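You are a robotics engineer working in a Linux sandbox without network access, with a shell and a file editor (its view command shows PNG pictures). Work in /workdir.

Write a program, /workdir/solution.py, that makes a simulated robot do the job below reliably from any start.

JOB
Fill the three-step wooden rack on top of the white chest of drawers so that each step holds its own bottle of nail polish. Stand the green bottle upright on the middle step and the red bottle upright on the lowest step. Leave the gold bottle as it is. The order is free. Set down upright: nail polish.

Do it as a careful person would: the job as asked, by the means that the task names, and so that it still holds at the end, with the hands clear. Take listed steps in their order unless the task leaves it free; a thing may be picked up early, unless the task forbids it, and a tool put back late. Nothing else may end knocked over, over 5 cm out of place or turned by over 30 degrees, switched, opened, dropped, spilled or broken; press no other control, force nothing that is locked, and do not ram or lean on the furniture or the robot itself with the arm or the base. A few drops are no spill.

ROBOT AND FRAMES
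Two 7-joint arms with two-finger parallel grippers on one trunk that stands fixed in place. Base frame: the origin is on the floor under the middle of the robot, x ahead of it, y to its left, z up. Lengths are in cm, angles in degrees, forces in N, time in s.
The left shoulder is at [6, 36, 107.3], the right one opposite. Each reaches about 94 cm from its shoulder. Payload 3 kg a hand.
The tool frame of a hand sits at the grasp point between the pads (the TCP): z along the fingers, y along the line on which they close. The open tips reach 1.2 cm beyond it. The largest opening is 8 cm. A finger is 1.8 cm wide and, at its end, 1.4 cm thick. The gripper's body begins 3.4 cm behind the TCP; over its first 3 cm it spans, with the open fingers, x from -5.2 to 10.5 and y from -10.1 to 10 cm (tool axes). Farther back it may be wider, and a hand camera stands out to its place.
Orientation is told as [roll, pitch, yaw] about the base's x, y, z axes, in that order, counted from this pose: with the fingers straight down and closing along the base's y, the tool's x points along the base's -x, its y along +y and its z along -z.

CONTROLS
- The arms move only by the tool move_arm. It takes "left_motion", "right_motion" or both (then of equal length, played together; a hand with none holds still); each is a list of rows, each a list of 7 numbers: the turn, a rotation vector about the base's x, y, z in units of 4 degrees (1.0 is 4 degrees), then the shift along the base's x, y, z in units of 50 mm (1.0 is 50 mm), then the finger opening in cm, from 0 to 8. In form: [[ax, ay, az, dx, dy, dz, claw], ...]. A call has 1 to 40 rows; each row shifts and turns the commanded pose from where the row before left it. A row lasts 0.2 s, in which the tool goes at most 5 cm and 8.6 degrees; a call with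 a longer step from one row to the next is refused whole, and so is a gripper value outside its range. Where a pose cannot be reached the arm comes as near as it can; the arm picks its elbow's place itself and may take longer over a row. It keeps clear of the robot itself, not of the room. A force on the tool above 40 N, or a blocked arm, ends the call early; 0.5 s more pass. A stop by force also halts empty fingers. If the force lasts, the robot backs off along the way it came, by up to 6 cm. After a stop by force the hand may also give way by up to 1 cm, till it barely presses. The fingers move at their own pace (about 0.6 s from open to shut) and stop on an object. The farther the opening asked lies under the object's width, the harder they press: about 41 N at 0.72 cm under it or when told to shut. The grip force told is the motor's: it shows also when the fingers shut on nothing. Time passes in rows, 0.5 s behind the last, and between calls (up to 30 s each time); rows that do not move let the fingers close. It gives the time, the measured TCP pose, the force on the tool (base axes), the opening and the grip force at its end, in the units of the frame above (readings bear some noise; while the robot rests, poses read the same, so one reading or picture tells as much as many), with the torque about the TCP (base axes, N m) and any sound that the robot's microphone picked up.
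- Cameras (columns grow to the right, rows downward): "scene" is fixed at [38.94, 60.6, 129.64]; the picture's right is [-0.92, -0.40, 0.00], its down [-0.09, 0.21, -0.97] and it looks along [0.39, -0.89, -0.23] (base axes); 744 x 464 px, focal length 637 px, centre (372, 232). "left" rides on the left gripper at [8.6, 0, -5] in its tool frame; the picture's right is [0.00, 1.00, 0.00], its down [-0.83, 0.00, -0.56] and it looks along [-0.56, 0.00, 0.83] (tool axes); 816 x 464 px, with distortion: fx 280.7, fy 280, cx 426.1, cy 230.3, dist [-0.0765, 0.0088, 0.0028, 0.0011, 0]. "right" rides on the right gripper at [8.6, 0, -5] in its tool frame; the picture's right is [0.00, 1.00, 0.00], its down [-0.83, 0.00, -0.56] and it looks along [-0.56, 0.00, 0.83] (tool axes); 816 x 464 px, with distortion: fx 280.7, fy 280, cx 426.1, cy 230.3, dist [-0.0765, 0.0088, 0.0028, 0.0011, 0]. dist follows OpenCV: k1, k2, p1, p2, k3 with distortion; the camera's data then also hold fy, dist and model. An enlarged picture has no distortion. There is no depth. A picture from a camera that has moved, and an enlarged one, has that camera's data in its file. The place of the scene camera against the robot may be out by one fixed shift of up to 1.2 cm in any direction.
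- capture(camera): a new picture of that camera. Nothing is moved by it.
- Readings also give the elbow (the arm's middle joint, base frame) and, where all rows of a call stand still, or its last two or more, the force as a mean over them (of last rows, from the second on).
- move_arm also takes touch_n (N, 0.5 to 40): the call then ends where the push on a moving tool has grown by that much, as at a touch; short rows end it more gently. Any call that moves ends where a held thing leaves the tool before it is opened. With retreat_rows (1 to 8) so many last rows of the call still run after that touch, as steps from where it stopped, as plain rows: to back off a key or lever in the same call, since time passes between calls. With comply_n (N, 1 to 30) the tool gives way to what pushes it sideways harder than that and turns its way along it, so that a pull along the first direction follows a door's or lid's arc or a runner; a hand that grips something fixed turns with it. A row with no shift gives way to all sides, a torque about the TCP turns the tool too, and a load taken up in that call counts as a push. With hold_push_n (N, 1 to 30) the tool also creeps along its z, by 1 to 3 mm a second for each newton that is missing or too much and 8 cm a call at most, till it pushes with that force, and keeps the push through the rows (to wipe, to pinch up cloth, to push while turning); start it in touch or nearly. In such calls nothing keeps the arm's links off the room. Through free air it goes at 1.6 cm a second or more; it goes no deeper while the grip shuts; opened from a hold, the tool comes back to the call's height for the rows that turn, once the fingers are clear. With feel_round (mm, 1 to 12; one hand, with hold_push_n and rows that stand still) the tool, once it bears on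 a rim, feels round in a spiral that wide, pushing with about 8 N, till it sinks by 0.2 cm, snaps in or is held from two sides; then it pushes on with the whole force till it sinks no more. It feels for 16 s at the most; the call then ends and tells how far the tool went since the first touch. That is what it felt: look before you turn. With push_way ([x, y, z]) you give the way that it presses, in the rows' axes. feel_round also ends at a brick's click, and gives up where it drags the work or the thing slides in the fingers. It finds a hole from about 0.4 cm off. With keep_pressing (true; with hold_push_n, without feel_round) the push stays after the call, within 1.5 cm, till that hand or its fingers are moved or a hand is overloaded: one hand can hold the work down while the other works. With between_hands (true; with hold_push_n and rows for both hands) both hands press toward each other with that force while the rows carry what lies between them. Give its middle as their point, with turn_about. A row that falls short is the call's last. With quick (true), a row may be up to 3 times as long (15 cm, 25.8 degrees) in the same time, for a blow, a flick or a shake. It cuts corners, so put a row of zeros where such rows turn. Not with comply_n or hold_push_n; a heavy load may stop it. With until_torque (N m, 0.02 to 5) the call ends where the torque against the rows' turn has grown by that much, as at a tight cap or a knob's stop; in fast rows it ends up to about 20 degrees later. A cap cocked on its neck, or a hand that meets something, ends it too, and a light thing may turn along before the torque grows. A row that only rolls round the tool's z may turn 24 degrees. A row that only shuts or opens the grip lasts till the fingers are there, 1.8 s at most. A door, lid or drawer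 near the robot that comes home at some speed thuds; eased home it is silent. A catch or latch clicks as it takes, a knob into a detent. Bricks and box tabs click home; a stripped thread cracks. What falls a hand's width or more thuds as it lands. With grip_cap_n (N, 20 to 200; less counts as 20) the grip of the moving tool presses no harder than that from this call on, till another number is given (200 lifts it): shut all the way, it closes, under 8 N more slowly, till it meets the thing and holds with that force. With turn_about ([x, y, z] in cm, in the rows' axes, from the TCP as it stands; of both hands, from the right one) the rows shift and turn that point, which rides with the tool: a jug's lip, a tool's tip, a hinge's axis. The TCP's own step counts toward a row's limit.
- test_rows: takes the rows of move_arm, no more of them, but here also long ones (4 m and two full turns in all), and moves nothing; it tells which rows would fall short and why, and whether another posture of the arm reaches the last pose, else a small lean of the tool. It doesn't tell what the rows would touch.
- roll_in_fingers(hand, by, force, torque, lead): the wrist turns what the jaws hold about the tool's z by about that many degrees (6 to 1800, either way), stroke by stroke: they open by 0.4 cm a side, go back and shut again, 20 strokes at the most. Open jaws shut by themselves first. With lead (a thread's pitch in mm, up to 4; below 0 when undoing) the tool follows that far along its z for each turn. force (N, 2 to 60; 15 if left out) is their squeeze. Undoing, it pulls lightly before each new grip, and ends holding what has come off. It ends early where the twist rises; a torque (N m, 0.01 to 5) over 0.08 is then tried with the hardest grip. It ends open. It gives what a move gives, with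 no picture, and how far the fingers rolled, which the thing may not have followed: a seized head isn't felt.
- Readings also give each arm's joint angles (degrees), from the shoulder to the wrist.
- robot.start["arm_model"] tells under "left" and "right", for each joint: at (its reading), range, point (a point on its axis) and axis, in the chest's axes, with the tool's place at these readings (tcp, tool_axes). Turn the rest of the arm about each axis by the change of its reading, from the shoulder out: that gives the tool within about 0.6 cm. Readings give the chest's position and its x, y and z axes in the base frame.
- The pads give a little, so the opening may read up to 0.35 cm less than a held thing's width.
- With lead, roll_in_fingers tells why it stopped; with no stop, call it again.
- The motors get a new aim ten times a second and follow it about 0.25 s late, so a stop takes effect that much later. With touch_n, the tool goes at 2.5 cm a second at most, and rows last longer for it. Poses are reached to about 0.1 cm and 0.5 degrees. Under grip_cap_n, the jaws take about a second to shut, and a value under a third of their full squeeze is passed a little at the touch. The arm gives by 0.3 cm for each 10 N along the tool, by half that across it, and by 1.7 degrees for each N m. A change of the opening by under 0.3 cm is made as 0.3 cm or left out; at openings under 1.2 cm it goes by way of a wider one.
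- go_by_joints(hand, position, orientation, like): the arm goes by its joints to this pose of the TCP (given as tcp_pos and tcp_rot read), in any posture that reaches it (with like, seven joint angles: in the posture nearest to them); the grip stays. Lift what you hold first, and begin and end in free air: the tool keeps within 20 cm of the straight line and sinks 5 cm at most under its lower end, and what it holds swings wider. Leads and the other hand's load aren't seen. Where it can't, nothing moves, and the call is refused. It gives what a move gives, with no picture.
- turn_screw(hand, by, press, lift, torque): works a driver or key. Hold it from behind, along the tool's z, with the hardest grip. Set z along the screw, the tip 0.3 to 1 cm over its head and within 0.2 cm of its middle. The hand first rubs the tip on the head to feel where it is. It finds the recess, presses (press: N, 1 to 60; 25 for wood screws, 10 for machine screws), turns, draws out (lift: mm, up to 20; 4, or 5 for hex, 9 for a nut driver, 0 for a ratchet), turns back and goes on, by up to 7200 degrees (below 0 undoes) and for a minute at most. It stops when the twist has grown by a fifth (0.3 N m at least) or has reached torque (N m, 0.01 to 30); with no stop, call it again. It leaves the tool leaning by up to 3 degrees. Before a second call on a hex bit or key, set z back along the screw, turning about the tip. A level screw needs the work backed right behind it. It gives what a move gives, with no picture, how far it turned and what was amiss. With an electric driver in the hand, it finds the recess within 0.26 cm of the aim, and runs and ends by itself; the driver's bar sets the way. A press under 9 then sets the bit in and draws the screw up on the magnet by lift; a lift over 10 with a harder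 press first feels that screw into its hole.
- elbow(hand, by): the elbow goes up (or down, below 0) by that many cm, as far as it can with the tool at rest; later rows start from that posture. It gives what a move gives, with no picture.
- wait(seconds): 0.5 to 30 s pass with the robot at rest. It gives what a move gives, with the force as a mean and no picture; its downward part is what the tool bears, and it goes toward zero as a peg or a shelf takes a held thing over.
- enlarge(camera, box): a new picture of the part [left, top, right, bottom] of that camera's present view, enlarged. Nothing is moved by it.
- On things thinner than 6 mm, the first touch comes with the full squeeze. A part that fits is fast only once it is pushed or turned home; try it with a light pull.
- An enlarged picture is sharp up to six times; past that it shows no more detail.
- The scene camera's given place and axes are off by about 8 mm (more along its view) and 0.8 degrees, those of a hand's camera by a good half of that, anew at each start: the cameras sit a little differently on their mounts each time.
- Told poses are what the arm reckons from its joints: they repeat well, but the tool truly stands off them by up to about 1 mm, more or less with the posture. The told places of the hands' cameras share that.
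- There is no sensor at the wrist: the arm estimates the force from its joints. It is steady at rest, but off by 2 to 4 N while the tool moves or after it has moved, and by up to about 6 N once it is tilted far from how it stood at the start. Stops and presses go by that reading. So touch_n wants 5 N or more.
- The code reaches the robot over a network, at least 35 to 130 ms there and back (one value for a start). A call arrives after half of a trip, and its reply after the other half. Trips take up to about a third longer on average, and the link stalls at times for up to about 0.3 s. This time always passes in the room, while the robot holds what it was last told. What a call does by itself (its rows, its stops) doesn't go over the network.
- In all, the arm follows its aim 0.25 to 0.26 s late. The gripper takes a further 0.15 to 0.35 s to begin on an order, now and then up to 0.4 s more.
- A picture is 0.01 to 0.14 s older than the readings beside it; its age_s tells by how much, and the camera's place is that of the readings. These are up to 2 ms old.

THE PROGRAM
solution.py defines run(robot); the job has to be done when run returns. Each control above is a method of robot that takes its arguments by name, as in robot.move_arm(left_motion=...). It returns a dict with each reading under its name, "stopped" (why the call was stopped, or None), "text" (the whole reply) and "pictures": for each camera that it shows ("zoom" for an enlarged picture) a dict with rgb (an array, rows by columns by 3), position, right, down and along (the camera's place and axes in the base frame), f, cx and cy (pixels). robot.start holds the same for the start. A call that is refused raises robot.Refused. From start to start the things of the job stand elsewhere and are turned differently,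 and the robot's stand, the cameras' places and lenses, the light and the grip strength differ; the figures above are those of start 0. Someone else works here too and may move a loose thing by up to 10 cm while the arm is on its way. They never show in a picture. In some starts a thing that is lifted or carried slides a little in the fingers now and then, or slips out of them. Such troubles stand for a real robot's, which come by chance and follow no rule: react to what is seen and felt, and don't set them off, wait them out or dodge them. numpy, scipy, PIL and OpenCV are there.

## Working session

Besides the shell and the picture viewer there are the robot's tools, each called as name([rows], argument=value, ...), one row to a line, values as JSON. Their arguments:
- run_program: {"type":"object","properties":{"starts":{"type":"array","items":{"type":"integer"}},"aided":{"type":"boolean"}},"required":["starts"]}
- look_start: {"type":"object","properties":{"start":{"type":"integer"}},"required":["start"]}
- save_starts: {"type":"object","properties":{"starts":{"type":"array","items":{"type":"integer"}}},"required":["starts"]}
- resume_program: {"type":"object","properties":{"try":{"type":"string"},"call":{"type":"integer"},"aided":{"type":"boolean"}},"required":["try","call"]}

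Start 0 reads:
time: 0.0
left_tcp_pos: [46.9, 12.44, 127.3]
left_tcp_rot: [0.0, 0.0, 0.0]
left_force: [0.0, 0.0, 0.0]
left_ft_torque: [0.0, 0.0, 0.0]
left_grip_width: 8.01
left_grasp_force: 0.0
left_joint angles: [19.3, -14.9, 9.0, 105.0, 2.3, 89.8, 27.9]
left_elbow: [5.29, 34.9, 139.89]
right_tcp_pos: [60.54, -29.2, 128.39]
right_tcp_rot: [0.0, 0.2, 0.1]
right_force: [0.0, 0.0, 0.0]
right_ft_torque: [0.0, 0.0, 0.0]
right_grip_width: 8.01
right_grasp_force: 0.1
right_joint angles: [5.0, 0.1, 2.1, 86.9, 0.0, 93.1, 7.0]
right_elbow: [14.21, -34.99, 138.91]
chest position: [-0.01, 0.0, 107.28]
chest axes: [[1.0, -0.0002, 0.0], [0.0002, 1.0, 0.0], [0.0, 0.0, 1.0]]
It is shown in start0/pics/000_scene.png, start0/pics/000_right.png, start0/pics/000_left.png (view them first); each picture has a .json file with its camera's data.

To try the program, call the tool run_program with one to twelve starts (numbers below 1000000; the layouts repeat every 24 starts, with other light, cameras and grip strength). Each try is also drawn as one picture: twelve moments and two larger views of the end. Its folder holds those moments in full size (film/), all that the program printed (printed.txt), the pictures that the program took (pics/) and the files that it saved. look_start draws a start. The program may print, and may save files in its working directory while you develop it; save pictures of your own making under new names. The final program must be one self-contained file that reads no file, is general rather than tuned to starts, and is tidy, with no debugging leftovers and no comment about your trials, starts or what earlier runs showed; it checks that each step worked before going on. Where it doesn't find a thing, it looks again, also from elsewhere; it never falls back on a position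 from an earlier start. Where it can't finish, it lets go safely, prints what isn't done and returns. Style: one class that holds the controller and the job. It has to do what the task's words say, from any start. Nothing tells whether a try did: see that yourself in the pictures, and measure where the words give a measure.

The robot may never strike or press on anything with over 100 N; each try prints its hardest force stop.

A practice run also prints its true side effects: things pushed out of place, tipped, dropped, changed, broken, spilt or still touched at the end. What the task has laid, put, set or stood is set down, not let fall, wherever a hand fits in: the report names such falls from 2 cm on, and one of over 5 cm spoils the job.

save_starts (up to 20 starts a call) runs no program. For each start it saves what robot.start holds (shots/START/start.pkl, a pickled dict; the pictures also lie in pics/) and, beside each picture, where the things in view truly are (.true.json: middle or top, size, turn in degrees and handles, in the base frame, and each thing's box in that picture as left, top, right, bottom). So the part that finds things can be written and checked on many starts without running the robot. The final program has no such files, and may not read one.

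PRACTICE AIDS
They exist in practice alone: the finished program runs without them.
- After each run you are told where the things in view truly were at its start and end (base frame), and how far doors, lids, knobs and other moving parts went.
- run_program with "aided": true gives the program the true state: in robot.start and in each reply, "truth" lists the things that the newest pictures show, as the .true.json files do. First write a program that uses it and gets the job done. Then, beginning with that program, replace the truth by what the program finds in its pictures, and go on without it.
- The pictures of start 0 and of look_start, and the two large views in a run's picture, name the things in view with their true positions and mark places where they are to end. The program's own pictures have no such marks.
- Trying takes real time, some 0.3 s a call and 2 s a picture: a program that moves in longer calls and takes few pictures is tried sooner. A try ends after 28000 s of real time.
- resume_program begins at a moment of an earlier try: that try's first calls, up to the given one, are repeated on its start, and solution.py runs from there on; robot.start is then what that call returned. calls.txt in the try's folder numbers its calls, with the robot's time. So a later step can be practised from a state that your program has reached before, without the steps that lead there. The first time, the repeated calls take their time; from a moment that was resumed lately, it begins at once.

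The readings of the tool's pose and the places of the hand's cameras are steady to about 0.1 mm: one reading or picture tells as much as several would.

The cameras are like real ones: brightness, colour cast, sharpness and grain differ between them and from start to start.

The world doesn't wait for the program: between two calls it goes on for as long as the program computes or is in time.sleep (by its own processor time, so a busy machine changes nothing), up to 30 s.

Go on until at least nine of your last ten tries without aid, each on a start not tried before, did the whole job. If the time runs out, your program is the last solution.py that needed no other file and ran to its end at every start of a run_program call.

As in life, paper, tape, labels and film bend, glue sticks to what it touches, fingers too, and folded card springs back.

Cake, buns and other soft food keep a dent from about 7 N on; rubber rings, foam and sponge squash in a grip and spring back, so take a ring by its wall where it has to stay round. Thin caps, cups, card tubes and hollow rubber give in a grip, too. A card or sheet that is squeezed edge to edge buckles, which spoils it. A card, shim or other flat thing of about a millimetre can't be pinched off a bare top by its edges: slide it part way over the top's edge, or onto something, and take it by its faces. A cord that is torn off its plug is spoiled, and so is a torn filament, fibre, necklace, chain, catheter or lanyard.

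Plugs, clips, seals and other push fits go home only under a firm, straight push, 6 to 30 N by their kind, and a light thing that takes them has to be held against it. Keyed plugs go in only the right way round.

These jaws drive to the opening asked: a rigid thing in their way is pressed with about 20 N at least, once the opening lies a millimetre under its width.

```bash
cd /workdir; ls -laR . | head -50; cat start0/pics/*.json; nproc; free -g; python3 -c "import cv2, scipy, numpy, sys; print(cv2.__version__, scipy.__version__, numpy.__version__, sys.version)"
```

```text
.:
total 16
drwxr-xr-x  4 agent agent 4096 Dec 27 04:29 .
drwxr-xr-x 22 root  root  4096 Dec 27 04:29 ..
drwxr-xr-x  2 agent agent 4096 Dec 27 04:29 pics
drwxr-xr-x  3 agent agent 4096 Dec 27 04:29 start0

./pics:
total 8
drwxr-xr-x 2 agent agent 4096 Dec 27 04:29 .
drwxr-xr-x 4 agent agent 4096 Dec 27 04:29 ..

./start0:
total 12
drwxr-xr-x 3 agent agent 4096 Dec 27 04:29 .
drwxr-xr-x 4 agent agent 4096 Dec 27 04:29 ..
drwxr-xr-x 2 agent agent 4096 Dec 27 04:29 pics

./start0/pics:
total 1196
drwxr-xr-x 2 agent agent   4096 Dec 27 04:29 .
drwxr-xr-x 3 agent agent   4096 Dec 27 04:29 ..
-rw-r--r-- 1 agent agent    270 Jan  1  1970 000_left.json
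-rw-r--r-- 1 agent agent 373635 Jan  1  1970 000_left.png
-rw-r--r-- 1 agent agent    270 Jan  1  1970 000_right.json
-rw-r--r-- 1 agent agent 446345 Jan  1  1970 000_right.png
-rw-r--r-- 1 agent agent    196 Jan  1  1970 000_scene.json
-rw-r--r-- 1 agent agent 379243 Jan  1  1970 000_scene.png
{"position": [38.32, 12.49, 132.37], "right": [0.0002, 1.0, 0.001], "down": [0.8273, -0.0008, 0.5618], "along": [0.5618, 0.0008, -0.8273], "f": 280.7, "cx": 426.1, "cy": 230.3, "fy": 280.0, "dist": [-0.0765, 0.0088, 0.0028, 0.0011, 0], "model": "radial", "age_s": 0.046}{"position": [51.9, -29.23, 133.44], "right": [-0.0024, 1.0, 0.0001], "down": [0.8286, 0.002, 0.5598], "along": [0.5598, 0.0014, -0.8286], "f": 280.7, "cx": 426.1, "cy": 230.3, "fy": 280.0, "dist": [-0.0765, 0.0088, 0.0028, 0.0011, 0], "model": "radial", "age_s": 0.048}{"position": [38.94, 60.6, 129.64], "right": [-0.9155, -0.4023, 0.0], "down": [-0.0935, 0.2127, -0.9726], "along": [0.3913, -0.8905, -0.2323], "f": 637.4, "cx": 372.0, "cy": 232.0, "age_s": 0.041}2
               total        used        free      shared  buff/cache   available
Mem:               3           0           3           0           0           3
Swap:              0           0           0
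4.12.0 1.16.1 2.3.5 3.13.15 (main, Aug  5 2026, 12:25:43) [GCC 15.3.0]
```

View /workdir/start0/pics/000_scene.png

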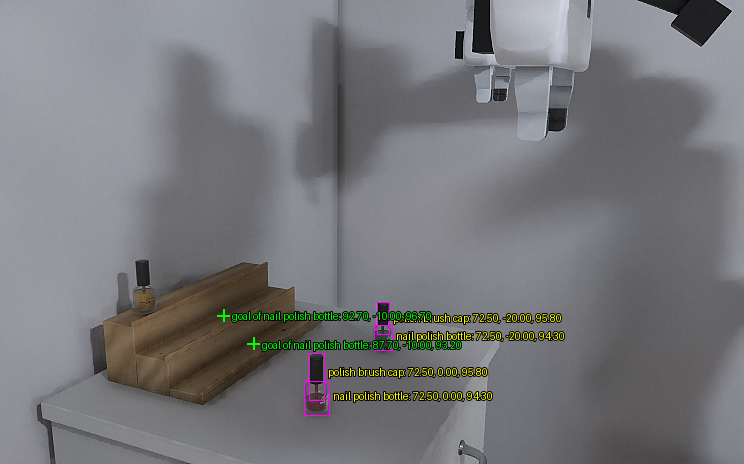

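View /workdir/start0/pics/000_right.png

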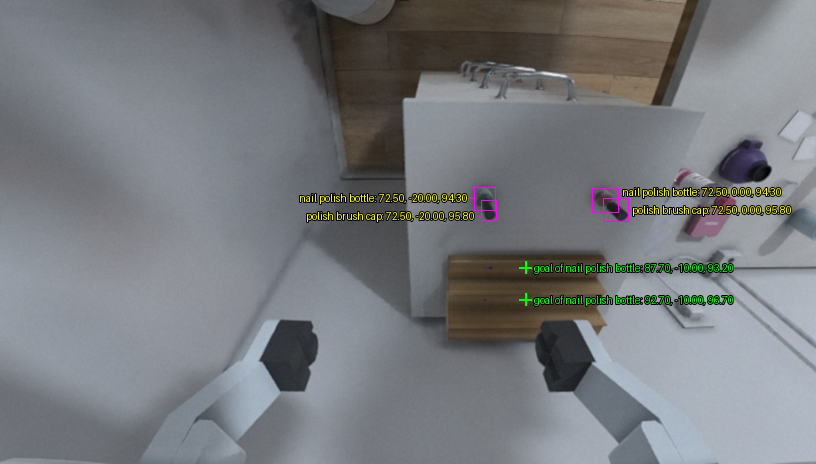

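View /workdir/start0/pics/000_left.png

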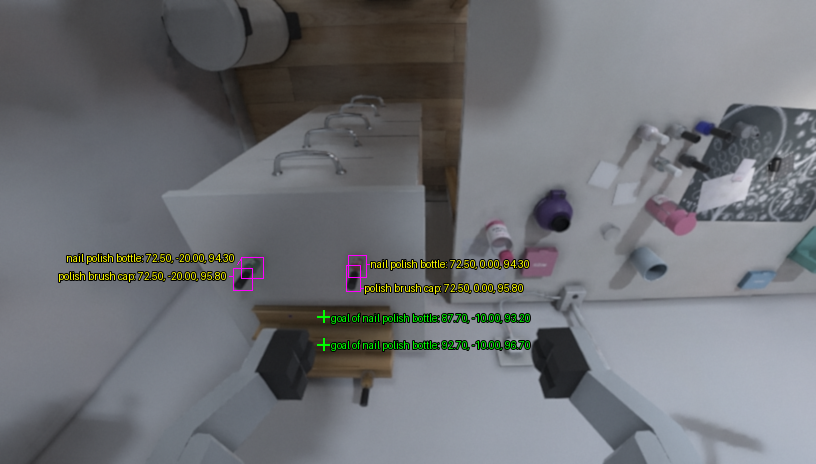

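save_starts(starts=[0,1,2,3,4,5,6,7,8,9,10,11])

```text
shots/0: start.pkl, pics/000_scene.true.json, pics/000_right.true.json, pics/000_left.true.json
shots/1: start.pkl, pics/000_scene.true.json, pics/000_right.true.json, pics/000_left.true.json
shots/2: start.pkl, pics/000_scene.true.json, pics/000_right.true.json, pics/000_left.true.json
shots/3: start.pkl, pics/000_scene.true.json, pics/000_right.true.json, pics/000_left.true.json
shots/4: start.pkl, pics/000_scene.true.json, pics/000_right.true.json, pics/000_left.true.json
shots/5: start.pkl, pics/000_scene.true.json, pics/000_right.true.json, pics/000_left.true.json
shots/6: start.pkl, pics/000_scene.true.json, pics/000_right.true.json, pics/000_left.true.json
shots/7: start.pkl, pics/000_scene.true.json, pics/000_right.true.json, pics/000_left.true.json
shots/8: start.pkl, pics/000_scene.true.json, pics/000_right.true.json, pics/000_left.true.json
shots/9: start.pkl, pics/000_scene.true.json, pics/000_right.true.json, pics/000_left.true.json
shots/10: start.pkl, pics/000_scene.true.json, pics/000_right.true.json, pics/000_left.true.json
shots/11: start.pkl, pics/000_scene.true.json, pics/000_right.true.json, pics/000_left.true.json
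```

```bash
cd /workdir; ls -R shots/0; cat shots/0/pics/*.true.json; python3 -c "
import pickle
d=pickle.load(open('shots/0/start.pkl','rb'))
for k,v in d.items():
    if k=='pictures':
        for c,p in v.items(): print(c,{a:(b.shape if hasattr(b,'shape') else b) for a,b in p.items()})
    else: print(k,repr(v))
"
```

```text
shots/0:
pics
start.pkl

shots/0/pics:
000_left.json
000_left.png
000_left.true.json
000_right.json
000_right.png
000_right.true.json
000_scene.json
000_scene.png
000_scene.true.json
{"time_s": 0.0, "things": [{"name": "nail polish bottle", "centre": [72.5, -20.0, 94.3], "size": [2.8, 2.8, 4.7], "yaw": -90.0, "tilt": 0, "foot_top_z": [92.0, 96.7], "box": [241, 257, 263, 278]}, {"name": "polish rack middle step", "top": [92.7, -10.0, 96.7], "size": [28.0, 4.2], "yaw": -90.0}, {"name": "nail polish bottle", "centre": [72.5, 0.0, 94.3], "size": [2.8, 2.8, 4.7], "yaw": -90.0, "tilt": 0, "foot_top_z": [92.0, 96.7], "box": [348, 255, 366, 277]}, {"name": "polish rack front step", "top": [87.7, -10.0, 93.2], "size": [28.0, 4.2], "yaw": -90.0}, {"name": "polish brush cap", "centre": [72.5, -20.0, 95.8], "size": [1.6, 1.6, 6.1], "yaw": -90.0, "tilt": 0, "foot_top_z": [92.7, 98.8], "box": [233, 268, 252, 290]}, {"name": "polish brush cap", "centre": [72.5, 0.0, 95.8], "size": [1.6, 1.6, 6.1], "yaw": -90.0, "tilt": 0, "foot_top_z": [92.7, 98.8], "box": [346, 265, 360, 291]}]}{"time_s": 0.0, "things": [{"name": "nail polish bottle", "centre": [72.5, -20.0, 94.3], "size": [2.8, 2.8, 4.7], "yaw": -90.0, "tilt": 0, "foot_top_z": [92.0, 96.7], "box": [474, 187, 495, 210]}, {"name": "polish rack middle step", "top": [92.7, -10.0, 96.7], "size": [28.0, 4.2], "yaw": -90.0}, {"name": "nail polish bottle", "centre": [72.5, 0.0, 94.3], "size": [2.8, 2.8, 4.7], "yaw":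 -90.0, "tilt": 0, "foot_top_z": [92.0, 96.7], "box": [592, 188, 618, 212]}, {"name": "polish rack front step", "top": [87.7, -10.0, 93.2], "size": [28.0, 4.2], "yaw": -90.0}, {"name": "polish brush cap", "centre": [72.5, -20.0, 95.8], "size": [1.6, 1.6, 6.1], "yaw": -90.0, "tilt": 0, "foot_top_z": [92.7, 98.8], "box": [481, 200, 496, 220]}, {"name": "polish brush cap", "centre": [72.5, 0.0, 95.8], "size": [1.6, 1.6, 6.1], "yaw": -90.0, "tilt": 0, "foot_top_z": [92.7, 98.8], "box": [603, 198, 628, 221]}]}{"time_s": 0.0, "things": [{"name": "nail polish bottle", "centre": [72.5, -20.0, 94.3], "size": [2.8, 2.8, 4.7], "yaw": -90.0, "tilt": 0, "foot_top_z": [92.0, 96.7], "box": [374, 325, 392, 350]}, {"name": "polish rack middle step", "top": [92.7, -10.0, 96.7], "size": [28.0, 4.2], "yaw": -90.0}, {"name": "nail polish bottle", "centre": [72.5, 0.0, 94.3], "size": [2.8, 2.8, 4.7], "yaw": -90.0, "tilt": 0, "foot_top_z": [92.0, 96.7], "box": [304, 381, 329, 415]}, {"name": "polish rack front step", "top": [87.7, -10.0, 93.2], "size": [28.0, 4.2], "yaw": -90.0}, {"name": "polish brush cap", "centre": [72.5, -20.0, 95.8], "size": [1.6, 1.6, 6.1], "yaw": -90.0, "tilt": 0, "foot_top_z": [92.7, 98.8], "box": [377, 302, 389, 334]}, {"name": "polish brush cap", "centre": [72.5, 0.0, 95.8], "size": [1.6, 1.6, 6.1], "yaw": -90.0, "tilt": 0, "foot_top_z": [92.7, 98.8], "box": [309, 353, 324, 400]}]}stopped None
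text 'time: 0.0\nleft_tcp_pos: [46.9, 12.44, 127.3]\nleft_tcp_rot: [0.0, 0.0, 0.0]\nleft_force: [0.0, 0.0, 0.0]\nleft_ft_torque: [0.0, 0.0, 0.0]\nleft_grip_width: 8.01\nleft_grasp_force: 0.0\nleft_joint angles: [19.3, -14.9, 9.0, 105.0, 2.3, 89.8, 27.9]\nleft_elbow: [5.29, 34.9, 139.89]\nright_tcp_pos: [60.54, -29.2, 128.39]\nright_tcp_rot: [0.0, 0.2, 0.1]\nright_force: [0.0, 0.0, 0.0]\nright_ft_torque: [0.0, 0.0, 0.0]\nright_grip_width: 8.01\nright_grasp_force: 0.1\nright_joint angles: [5.0, 0.1, 2.1, 86.9, 0.0, 93.1, 7.0]\nright_elbow: [14.21, -34.99, 138.91]\nchest position: [-0.01, 0.0, 107.28]\nchest axes: [[1.0, -0.0002, 0.0], [0.0002, 1.0, 0.0], [0.0, 0.0, 1.0]]'
time 0.0
left_tcp_pos [46.9, 12.44, 127.3]
left_tcp_rot [0.0, 0.0, 0.0]
left_force [0.0, 0.0, 0.0]
left_ft_torque [0.0, 0.0, 0.0]
left_grip_width 8.01
left_grasp_force 0.0
left_joint angles [19.3, -14.9, 9.0, 105.0, 2.3, 89.8, 27.9]
left_elbow [5.29, 34.9, 139.89]
right_tcp_pos [60.54, -29.2, 128.39]
right_tcp_rot [0.0, 0.2, 0.1]
right_force [0.0, 0.0, 0.0]
right_ft_torque [0.0, 0.0, 0.0]
right_grip_width 8.01
right_grasp_force 0.1
right_joint angles [5.0, 0.1, 2.1, 86.9, 0.0, 93.1, 7.0]
right_elbow [14.21, -34.99, 138.91]
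chest position [-0.01, 0.0, 107.28]
chest axes [[1.0, -0.0002, 0.0], [0.0002, 1.0, 0.0], [0.0, 0.0, 1.0]]
scene {'position': (3,), 'right': (3,), 'down': (3,), 'along': (3,), 'f': 637.4, 'cx': 372.0, 'cy': 232.0, 'age_s': 0.041, 'rgb': (464, 744, 3)}
right {'position': (3,), 'right': (3,), 'down': (3,), 'along': (3,), 'f': 280.7, 'cx': 426.1, 'cy': 230.3, 'fy': 280.0, 'dist': (5,), 'model': 'radial', 'age_s': 0.048, 'rgb': (464, 816, 3)}
left {'position': (3,), 'right': (3,), 'down': (3,), 'along': (3,), 'f': 280.7, 'cx': 426.1, 'cy': 230.3, 'fy': 280.0, 'dist': (5,), 'model': 'radial', 'age_s': 0.046, 'rgb': (464, 816, 3)}
arm_model {'left': {'at': [19.25, -14.91, 8.99, 104.99, 2.27, 89.78, 27.94], 'range': [[-164.0, 164.0], [-99.0, 99.0], [-164.0, 164.0], [6.0, 174.0], [-164.0, 164.0], [-33.0, 179.0], [-209.0, 119.0]], 'point': [[6.0, 36.0, 0.0], [6.0, 36.0, 0.0], [-1.68, 38.68, 30.54], [5.33, 34.87, 32.63], [39.13, 16.57, 40.71], [39.13, 16.57, 40.71], [46.91, 12.46, 30.0]], 'axis': [[0.0, 0.0, -1.0], [0.3297, 0.9441, 0.0], [0.243, -0.0849, -0.9663], [0.4682, 0.8827, 0.0402], [-0.8835, 0.4684, 0.0044], [0.4684, 0.8835, 0.0005], [0.0003, -0.0007, 1.0]], 'slides': [False, False, False, False, False, False, False], 'tcp': [46.9, 12.46, 20.0], 'tool_axes': [[-1.0, 0.0, 0.0003], [0.0, 1.0, 0.0007], [-0.0003, 0.0007, -1.0]]}, 'right': {'at': [5.01, 0.09, 2.13, 86.95, -0.02, 93.12, 6.99], 'range': [[-164.0, 164.0], [-99.0, 99.0], [-164.0, 164.0], [6.0, 174.0], [-164.0, 164.0], [-33.0, 179.0], [-209.0, 119.0]], 'point': [[6.0, -36.0, 0.0], [6.0, -36.0, 0.0], [6.05, -36.0, 31.6], [14.24, -34.97, 31.59], [51.87, -30.26, 41.81], [51.87, -30.26, 41.81], [60.57, -29.18, 31.08]], 'axis': [[0.0, 0.0, 1.0], [-0.0872, 0.9962, 0.0], [0.0016, 0.0001, 1.0], [-0.1242, 0.9923, 0.0001], [0.9909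, 0.124, 0.0516], [-0.1241, 0.9923, -0.0002], [-0.0027, -0.0006, -1.0]], 'slides': [False, False, False, False, False, False, False], 'tcp': [60.54, -29.18, 21.08], 'tool_axes': [[-1.0, -0.0024, 0.0027], [-0.0025, 1.0, -0.0006], [-0.0027, -0.0006, -1.0]]}}
```

```bash
cd /workdir; cat > summ.py <<'E'
import pickle,json,sys,glob,os
import numpy as np, cv2
ids=sorted(int(x) for x in os.listdir('shots'))
for s in ids:
    d=pickle.load(open(f'shots/{s}/start.pkl','rb'))
    th={}
    for c in ('scene','right','left'):
        for t in json.load(open(f'shots/{s}/pics/000_{c}.true.json'))['things']:
            th[(t['name'],tuple(t.get('centre',t.get('top'))))]=t
    print(s,'L',d['left_tcp_pos'],d['left_tcp_rot'],'R',d['right_tcp_pos'],d['right_tcp_rot'],'chest',d['chest position'],'cam',d['pictures']['scene']['position'],d['pictures']['scene']['along'],d['pictures']['scene']['f'],d['pictures']['right']['f'])
    for k,t in th.items():
        if 'cap' in k[0]: continue
        print('    ',k,t['size'],t['yaw'],t.get('tilt'),t.get('foot_top_z'))
for c in ('scene','right','left'):
    for j in range(0,len(ids),6):
        ims=[]
        for s in ids[j:j+6]:
            d=pickle.load(open(f'shots/{s}/start.pkl','rb'))
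            im=d['pictures'][c]['rgb'][:,:,::-1].copy()
            cv2.putText(im,str(s),(5,25),0,0.9,(0,255,255),2)
            ims.append(im)
        while len(ims)<6: ims.append(ims[0]*0)
        cv2.imwrite(f'pics/m_{c}_{j//6}.png',np.vstack([np.hstack(ims[i:i+2]) for i in (0,2,4)]))
E
python3 summ.py
```

```text
0 L [46.9, 12.44, 127.3] [0.0, 0.0, 0.0] R [60.54, -29.2, 128.39] [0.0, 0.2, 0.1] chest [-0.01, 0.0, 107.28] cam [ 38.94  60.6  129.64] [ 0.3913 -0.8905 -0.2323] 637.4 280.7
     ('nail polish bottle', (72.5, -20.0, 94.3)) [2.8, 2.8, 4.7] -90.0 0 [92.0, 96.7]
     ('polish rack middle step', (92.7, -10.0, 96.7)) [28.0, 4.2] -90.0 None None
     ('nail polish bottle', (72.5, 0.0, 94.3)) [2.8, 2.8, 4.7] -90.0 0 [92.0, 96.7]
     ('polish rack front step', (87.7, -10.0, 93.2)) [28.0, 4.2] -90.0 None None
1 L [47.26, 11.14, 126.56] [0.0, 0.0, 0.1] R [57.71, -38.5, 123.64] [0.0, 0.0, 0.0] chest [0.01, 0.0, 107.3] cam [ 71.99  60.19 132.96] [-0.1346 -0.9411 -0.3101] 637.4 280.7
     ('nail polish bottle', (67.0, -25.0, 94.3)) [2.8, 2.8, 4.7] -90.0 0 [92.0, 96.7]
     ('polish rack middle step', (87.2, -15.0, 96.7)) [28.0, 4.2] -90.0 None None
     ('nail polish bottle', (67.0, -5.0, 94.3)) [2.8, 2.8, 4.7] -90.0 0 [92.0, 96.7]
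     ('polish rack front step', (82.2, -15.0, 93.2)) [28.0, 4.2] -90.0 None None
2 L [56.02, 17.82, 119.8] [0.0, 0.0, 0.0] R [53.35, -30.31, 125.13] [0.0, 0.1, 0.0] chest [-0.01, -0.02, 107.31] cam [ 18.57  53.4  122.55] [ 0.562  -0.8118 -0.1586] 637.4 280.7
     ('nail polish bottle', (65.4, -20.0, 94.3)) [2.8, 2.8, 4.7] -90.0 0 [92.0, 96.7]
     ('polish rack middle step', (85.6, -10.0, 96.7)) [28.0, 4.2] -90.0 None None
     ('nail polish bottle', (65.4, 0.0, 94.3)) [2.8, 2.8, 4.7] -90.0 0 [92.0, 96.7]
     ('polish rack front step', (80.6, -10.0, 93.2)) [28.0, 4.2] -90.0 None None
     ('nail polish bottle', (90.6, 0.0, 102.5)) [2.8, 2.8, 4.7] -90.0 0 [100.2, 104.9]
     ('remover bottle', (75.0, 29.0, 82.6)) [4.6, 4.6, 13.3] -102.0 0 [76.0, 89.3]
3 L [50.71, 21.49, 128.49] [0.0, 0.1, 0.0] R [54.33, -30.95, 119.52] [0.1, 0.0, 0.0] chest [-0.01, 0.0, 107.28] cam [ 67.7   71.82 129.9 ] [-0.0251 -0.9625 -0.2701] 637.4 280.7
     ('nail polish bottle', (70.0, -11.9, 94.3)) [2.8, 2.8, 4.7] -90.0 0 [92.0, 96.7]
     ('polish rack middle step', (90.2, -1.9, 96.7)) [28.0, 4.2] -90.0 None None
     ('nail polish bottle', (70.0, 8.1, 94.3)) [2.8, 2.8, 4.7] -90.0 0 [92.0, 96.7]
     ('polish rack front step', (85.2, -1.9, 93.2)) [28.0, 4.2] -90.0 None None
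4 L [57.72, 11.13, 124.79] [0.0, 0.1, 0.1] R [58.04, -30.63, 124.03] [0.0, 0.0, 0.0] chest [0.01, 0.01, 107.31] cam [ 67.16  61.35 132.35] [-0.1066 -0.9424 -0.3169] 637.4 280.7
     ('nail polish bottle', (64.4, -20.0, 94.3)) [2.8, 2.8, 4.7] -90.0 0 [92.0, 96.7]
     ('polish rack middle step', (84.6, -10.0, 96.7)) [28.0, 4.2] -90.0 None None
     ('nail polish bottle', (64.4, 0.0, 94.3)) [2.8, 2.8, 4.7] -90.0 0 [92.0, 96.7]
     ('polish rack front step', (79.6, -10.0, 93.2)) [28.0, 4.2] -90.0 None None
     ('nail polish bottle', (89.6, 0.0, 102.5)) [2.8, 2.8, 4.7] -90.0 0 [100.2, 104.9]
5 L [49.19, 21.74, 123.27] [0.0, 0.1, 0.0] R [45.94, -27.17, 126.79] [0.1, -0.1, 0.0] chest [-0.02, -0.0, 107.29] cam [ 14.78  54.31 126.68] [ 0.5981 -0.7737 -0.2092] 637.4 280.7
     ('nail polish bottle', (64.6, -15.0, 94.3)) [2.8, 2.8, 4.7] -90.0 0 [92.0, 96.7]
     ('polish rack middle step', (84.8, -5.0, 96.7)) [28.0, 4.2] -90.0 None None
     ('nail polish bottle', (64.6, 5.0, 94.3)) [2.8, 2.8, 4.7] -90.0 0 [92.0, 96.7]
     ('polish rack front step', (79.8, -5.0, 93.2)) [28.0, 4.2] -90.0 None None
6 L [47.83, 8.17, 125.49] [0.0, 0.0, 0.0] R [48.82, -32.17, 125.94] [0.0, 0.0, 0.0] chest [0.01, -0.0, 107.3] cam [  5.72 -59.14 122.79] [ 0.7505  0.6409 -0.1614] 637.4 280.7
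     ('nail polish bottle', (64.6, -25.0, 94.3)) [2.8, 2.8, 4.7] -90.0 0 [92.0, 96.7]
     ('polish rack middle step', (84.8, -15.0, 96.7)) [28.0, 4.2] -90.0 None None
     ('nail polish bottle', (64.6, -5.0, 94.3)) [2.8, 2.8, 4.7] -90.0 0 [92.0, 96.7]
     ('polish rack front step', (79.8, -15.0, 93.2)) [28.0, 4.2] -90.0 None None
7 L [50.72, 8.64, 123.01] [0.0, 0.0, 0.0] R [42.83, -32.25, 121.72] [0.1, 0.0, -0.1] chest [0.0, 0.01, 107.3] cam [ 78.8   58.93 138.32] [-0.1635 -0.9081 -0.3855] 637.4 280.7
     ('nail polish bottle', (70.0, -23.3, 94.3)) [2.8, 2.8, 4.7] -90.0 0 [92.0, 96.7]
     ('polish rack middle step', (90.2, -13.3, 96.7)) [28.0, 4.2] -90.0 None None
     ('nail polish bottle', (70.0, -3.3, 94.3)) [2.8, 2.8, 4.7] -90.0 0 [92.0, 96.7]
     ('polish rack front step', (85.2, -13.3, 93.2)) [28.0, 4.2] -90.0 None None
8 L [52.61, 22.15, 122.03] [0.0, 0.0, 0.0] R [57.45, -34.21, 122.81] [0.0, 0.0, -0.1] chest [0.0, -0.0, 107.33] cam [ 88.63  68.03 136.74] [-0.2606 -0.893  -0.367 ] 637.4 280.7
     ('nail polish bottle', (75.2, -15.0, 94.3)) [2.8, 2.8, 4.7] -90.0 0 [92.0, 96.7]
     ('polish rack middle step', (95.4, -5.0, 96.7)) [28.0, 4.2] -90.0 None None
     ('nail polish bottle', (75.2, 5.0, 94.3)) [2.8, 2.8, 4.7] -90.0 0 [92.0, 96.7]
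     ('polish rack front step', (90.4, -5.0, 93.2)) [28.0, 4.2] -90.0 None None
9 L [57.72, 14.57, 120.63] [0.0, 0.0, 0.0] R [46.63, -28.93, 126.93] [0.0, 0.0, 0.1] chest [-0.01, 0.0, 107.3] cam [ 85.15  60.87 135.6 ] [-0.3002 -0.875  -0.3798] 611.8 280.7
     ('nail polish bottle', (66.2, -15.0, 94.3)) [2.8, 2.8, 4.7] -90.0 0 [92.0, 96.7]
     ('polish rack middle step', (86.4, -5.0, 96.7)) [28.0, 4.2] -90.0 None None
     ('nail polish bottle', (66.2, 5.0, 94.3)) [2.8, 2.8, 4.7] -90.0 0 [92.0, 96.7]
     ('polish rack front step', (81.4, -5.0, 93.2)) [28.0, 4.2] -90.0 None None
     ('nail polish bottle', (91.4, 5.0, 102.5)) [2.8, 2.8, 4.7] -90.0 0 [100.2, 104.9]
     ('polish rack', (86.2, -5.0, 96.4)) [30.0, 15.0, 8.8] -90.0 0 [92.0, 100.8]
10 L [57.99, 8.31, 124.31] [0.0, 0.0, 0.0] R [51.23, -39.5, 128.22] [0.0, 0.0, -0.1] chest [0.0, 0.0, 107.31] cam [ 60.77  56.97 138.75] [ 0.1011 -0.9213 -0.3754] 637.4 280.7
     ('nail polish bottle', (72.7, -25.0, 94.3)) [2.8, 2.8, 4.7] -90.0 0 [92.0, 96.7]
     ('polish rack middle step', (92.9, -15.0, 96.7)) [28.0, 4.2] -90.0 None None
     ('nail polish bottle', (72.7, -5.0, 94.3)) [2.8, 2.8, 4.7] -90.0 0 [92.0, 96.7]
     ('polish rack front step', (87.9, -15.0, 93.2)) [28.0, 4.2] -90.0 None None
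11 L [51.78, 18.37, 126.55] [0.0, 0.0, 0.0] R [53.79, -36.11, 126.29] [0.0, 0.0, 0.0] chest [-0.0, -0.01, 107.29] cam [ 57.83  65.92 133.93] [ 0.1336 -0.9445 -0.3003] 637.4 280.7
     ('nail polish bottle', (72.0, -20.0, 94.3)) [2.8, 2.8, 4.7] -90.0 0 [92.0, 96.7]
     ('polish rack middle step', (92.2, -10.0, 96.7)) [28.0, 4.2] -90.0 None None
     ('nail polish bottle', (72.0, 0.0, 94.3)) [2.8, 2.8, 4.7] -90.0 0 [92.0, 96.7]
     ('polish rack front step', (87.2, -10.0, 93.2)) [28.0, 4.2] -90.0 None None
```

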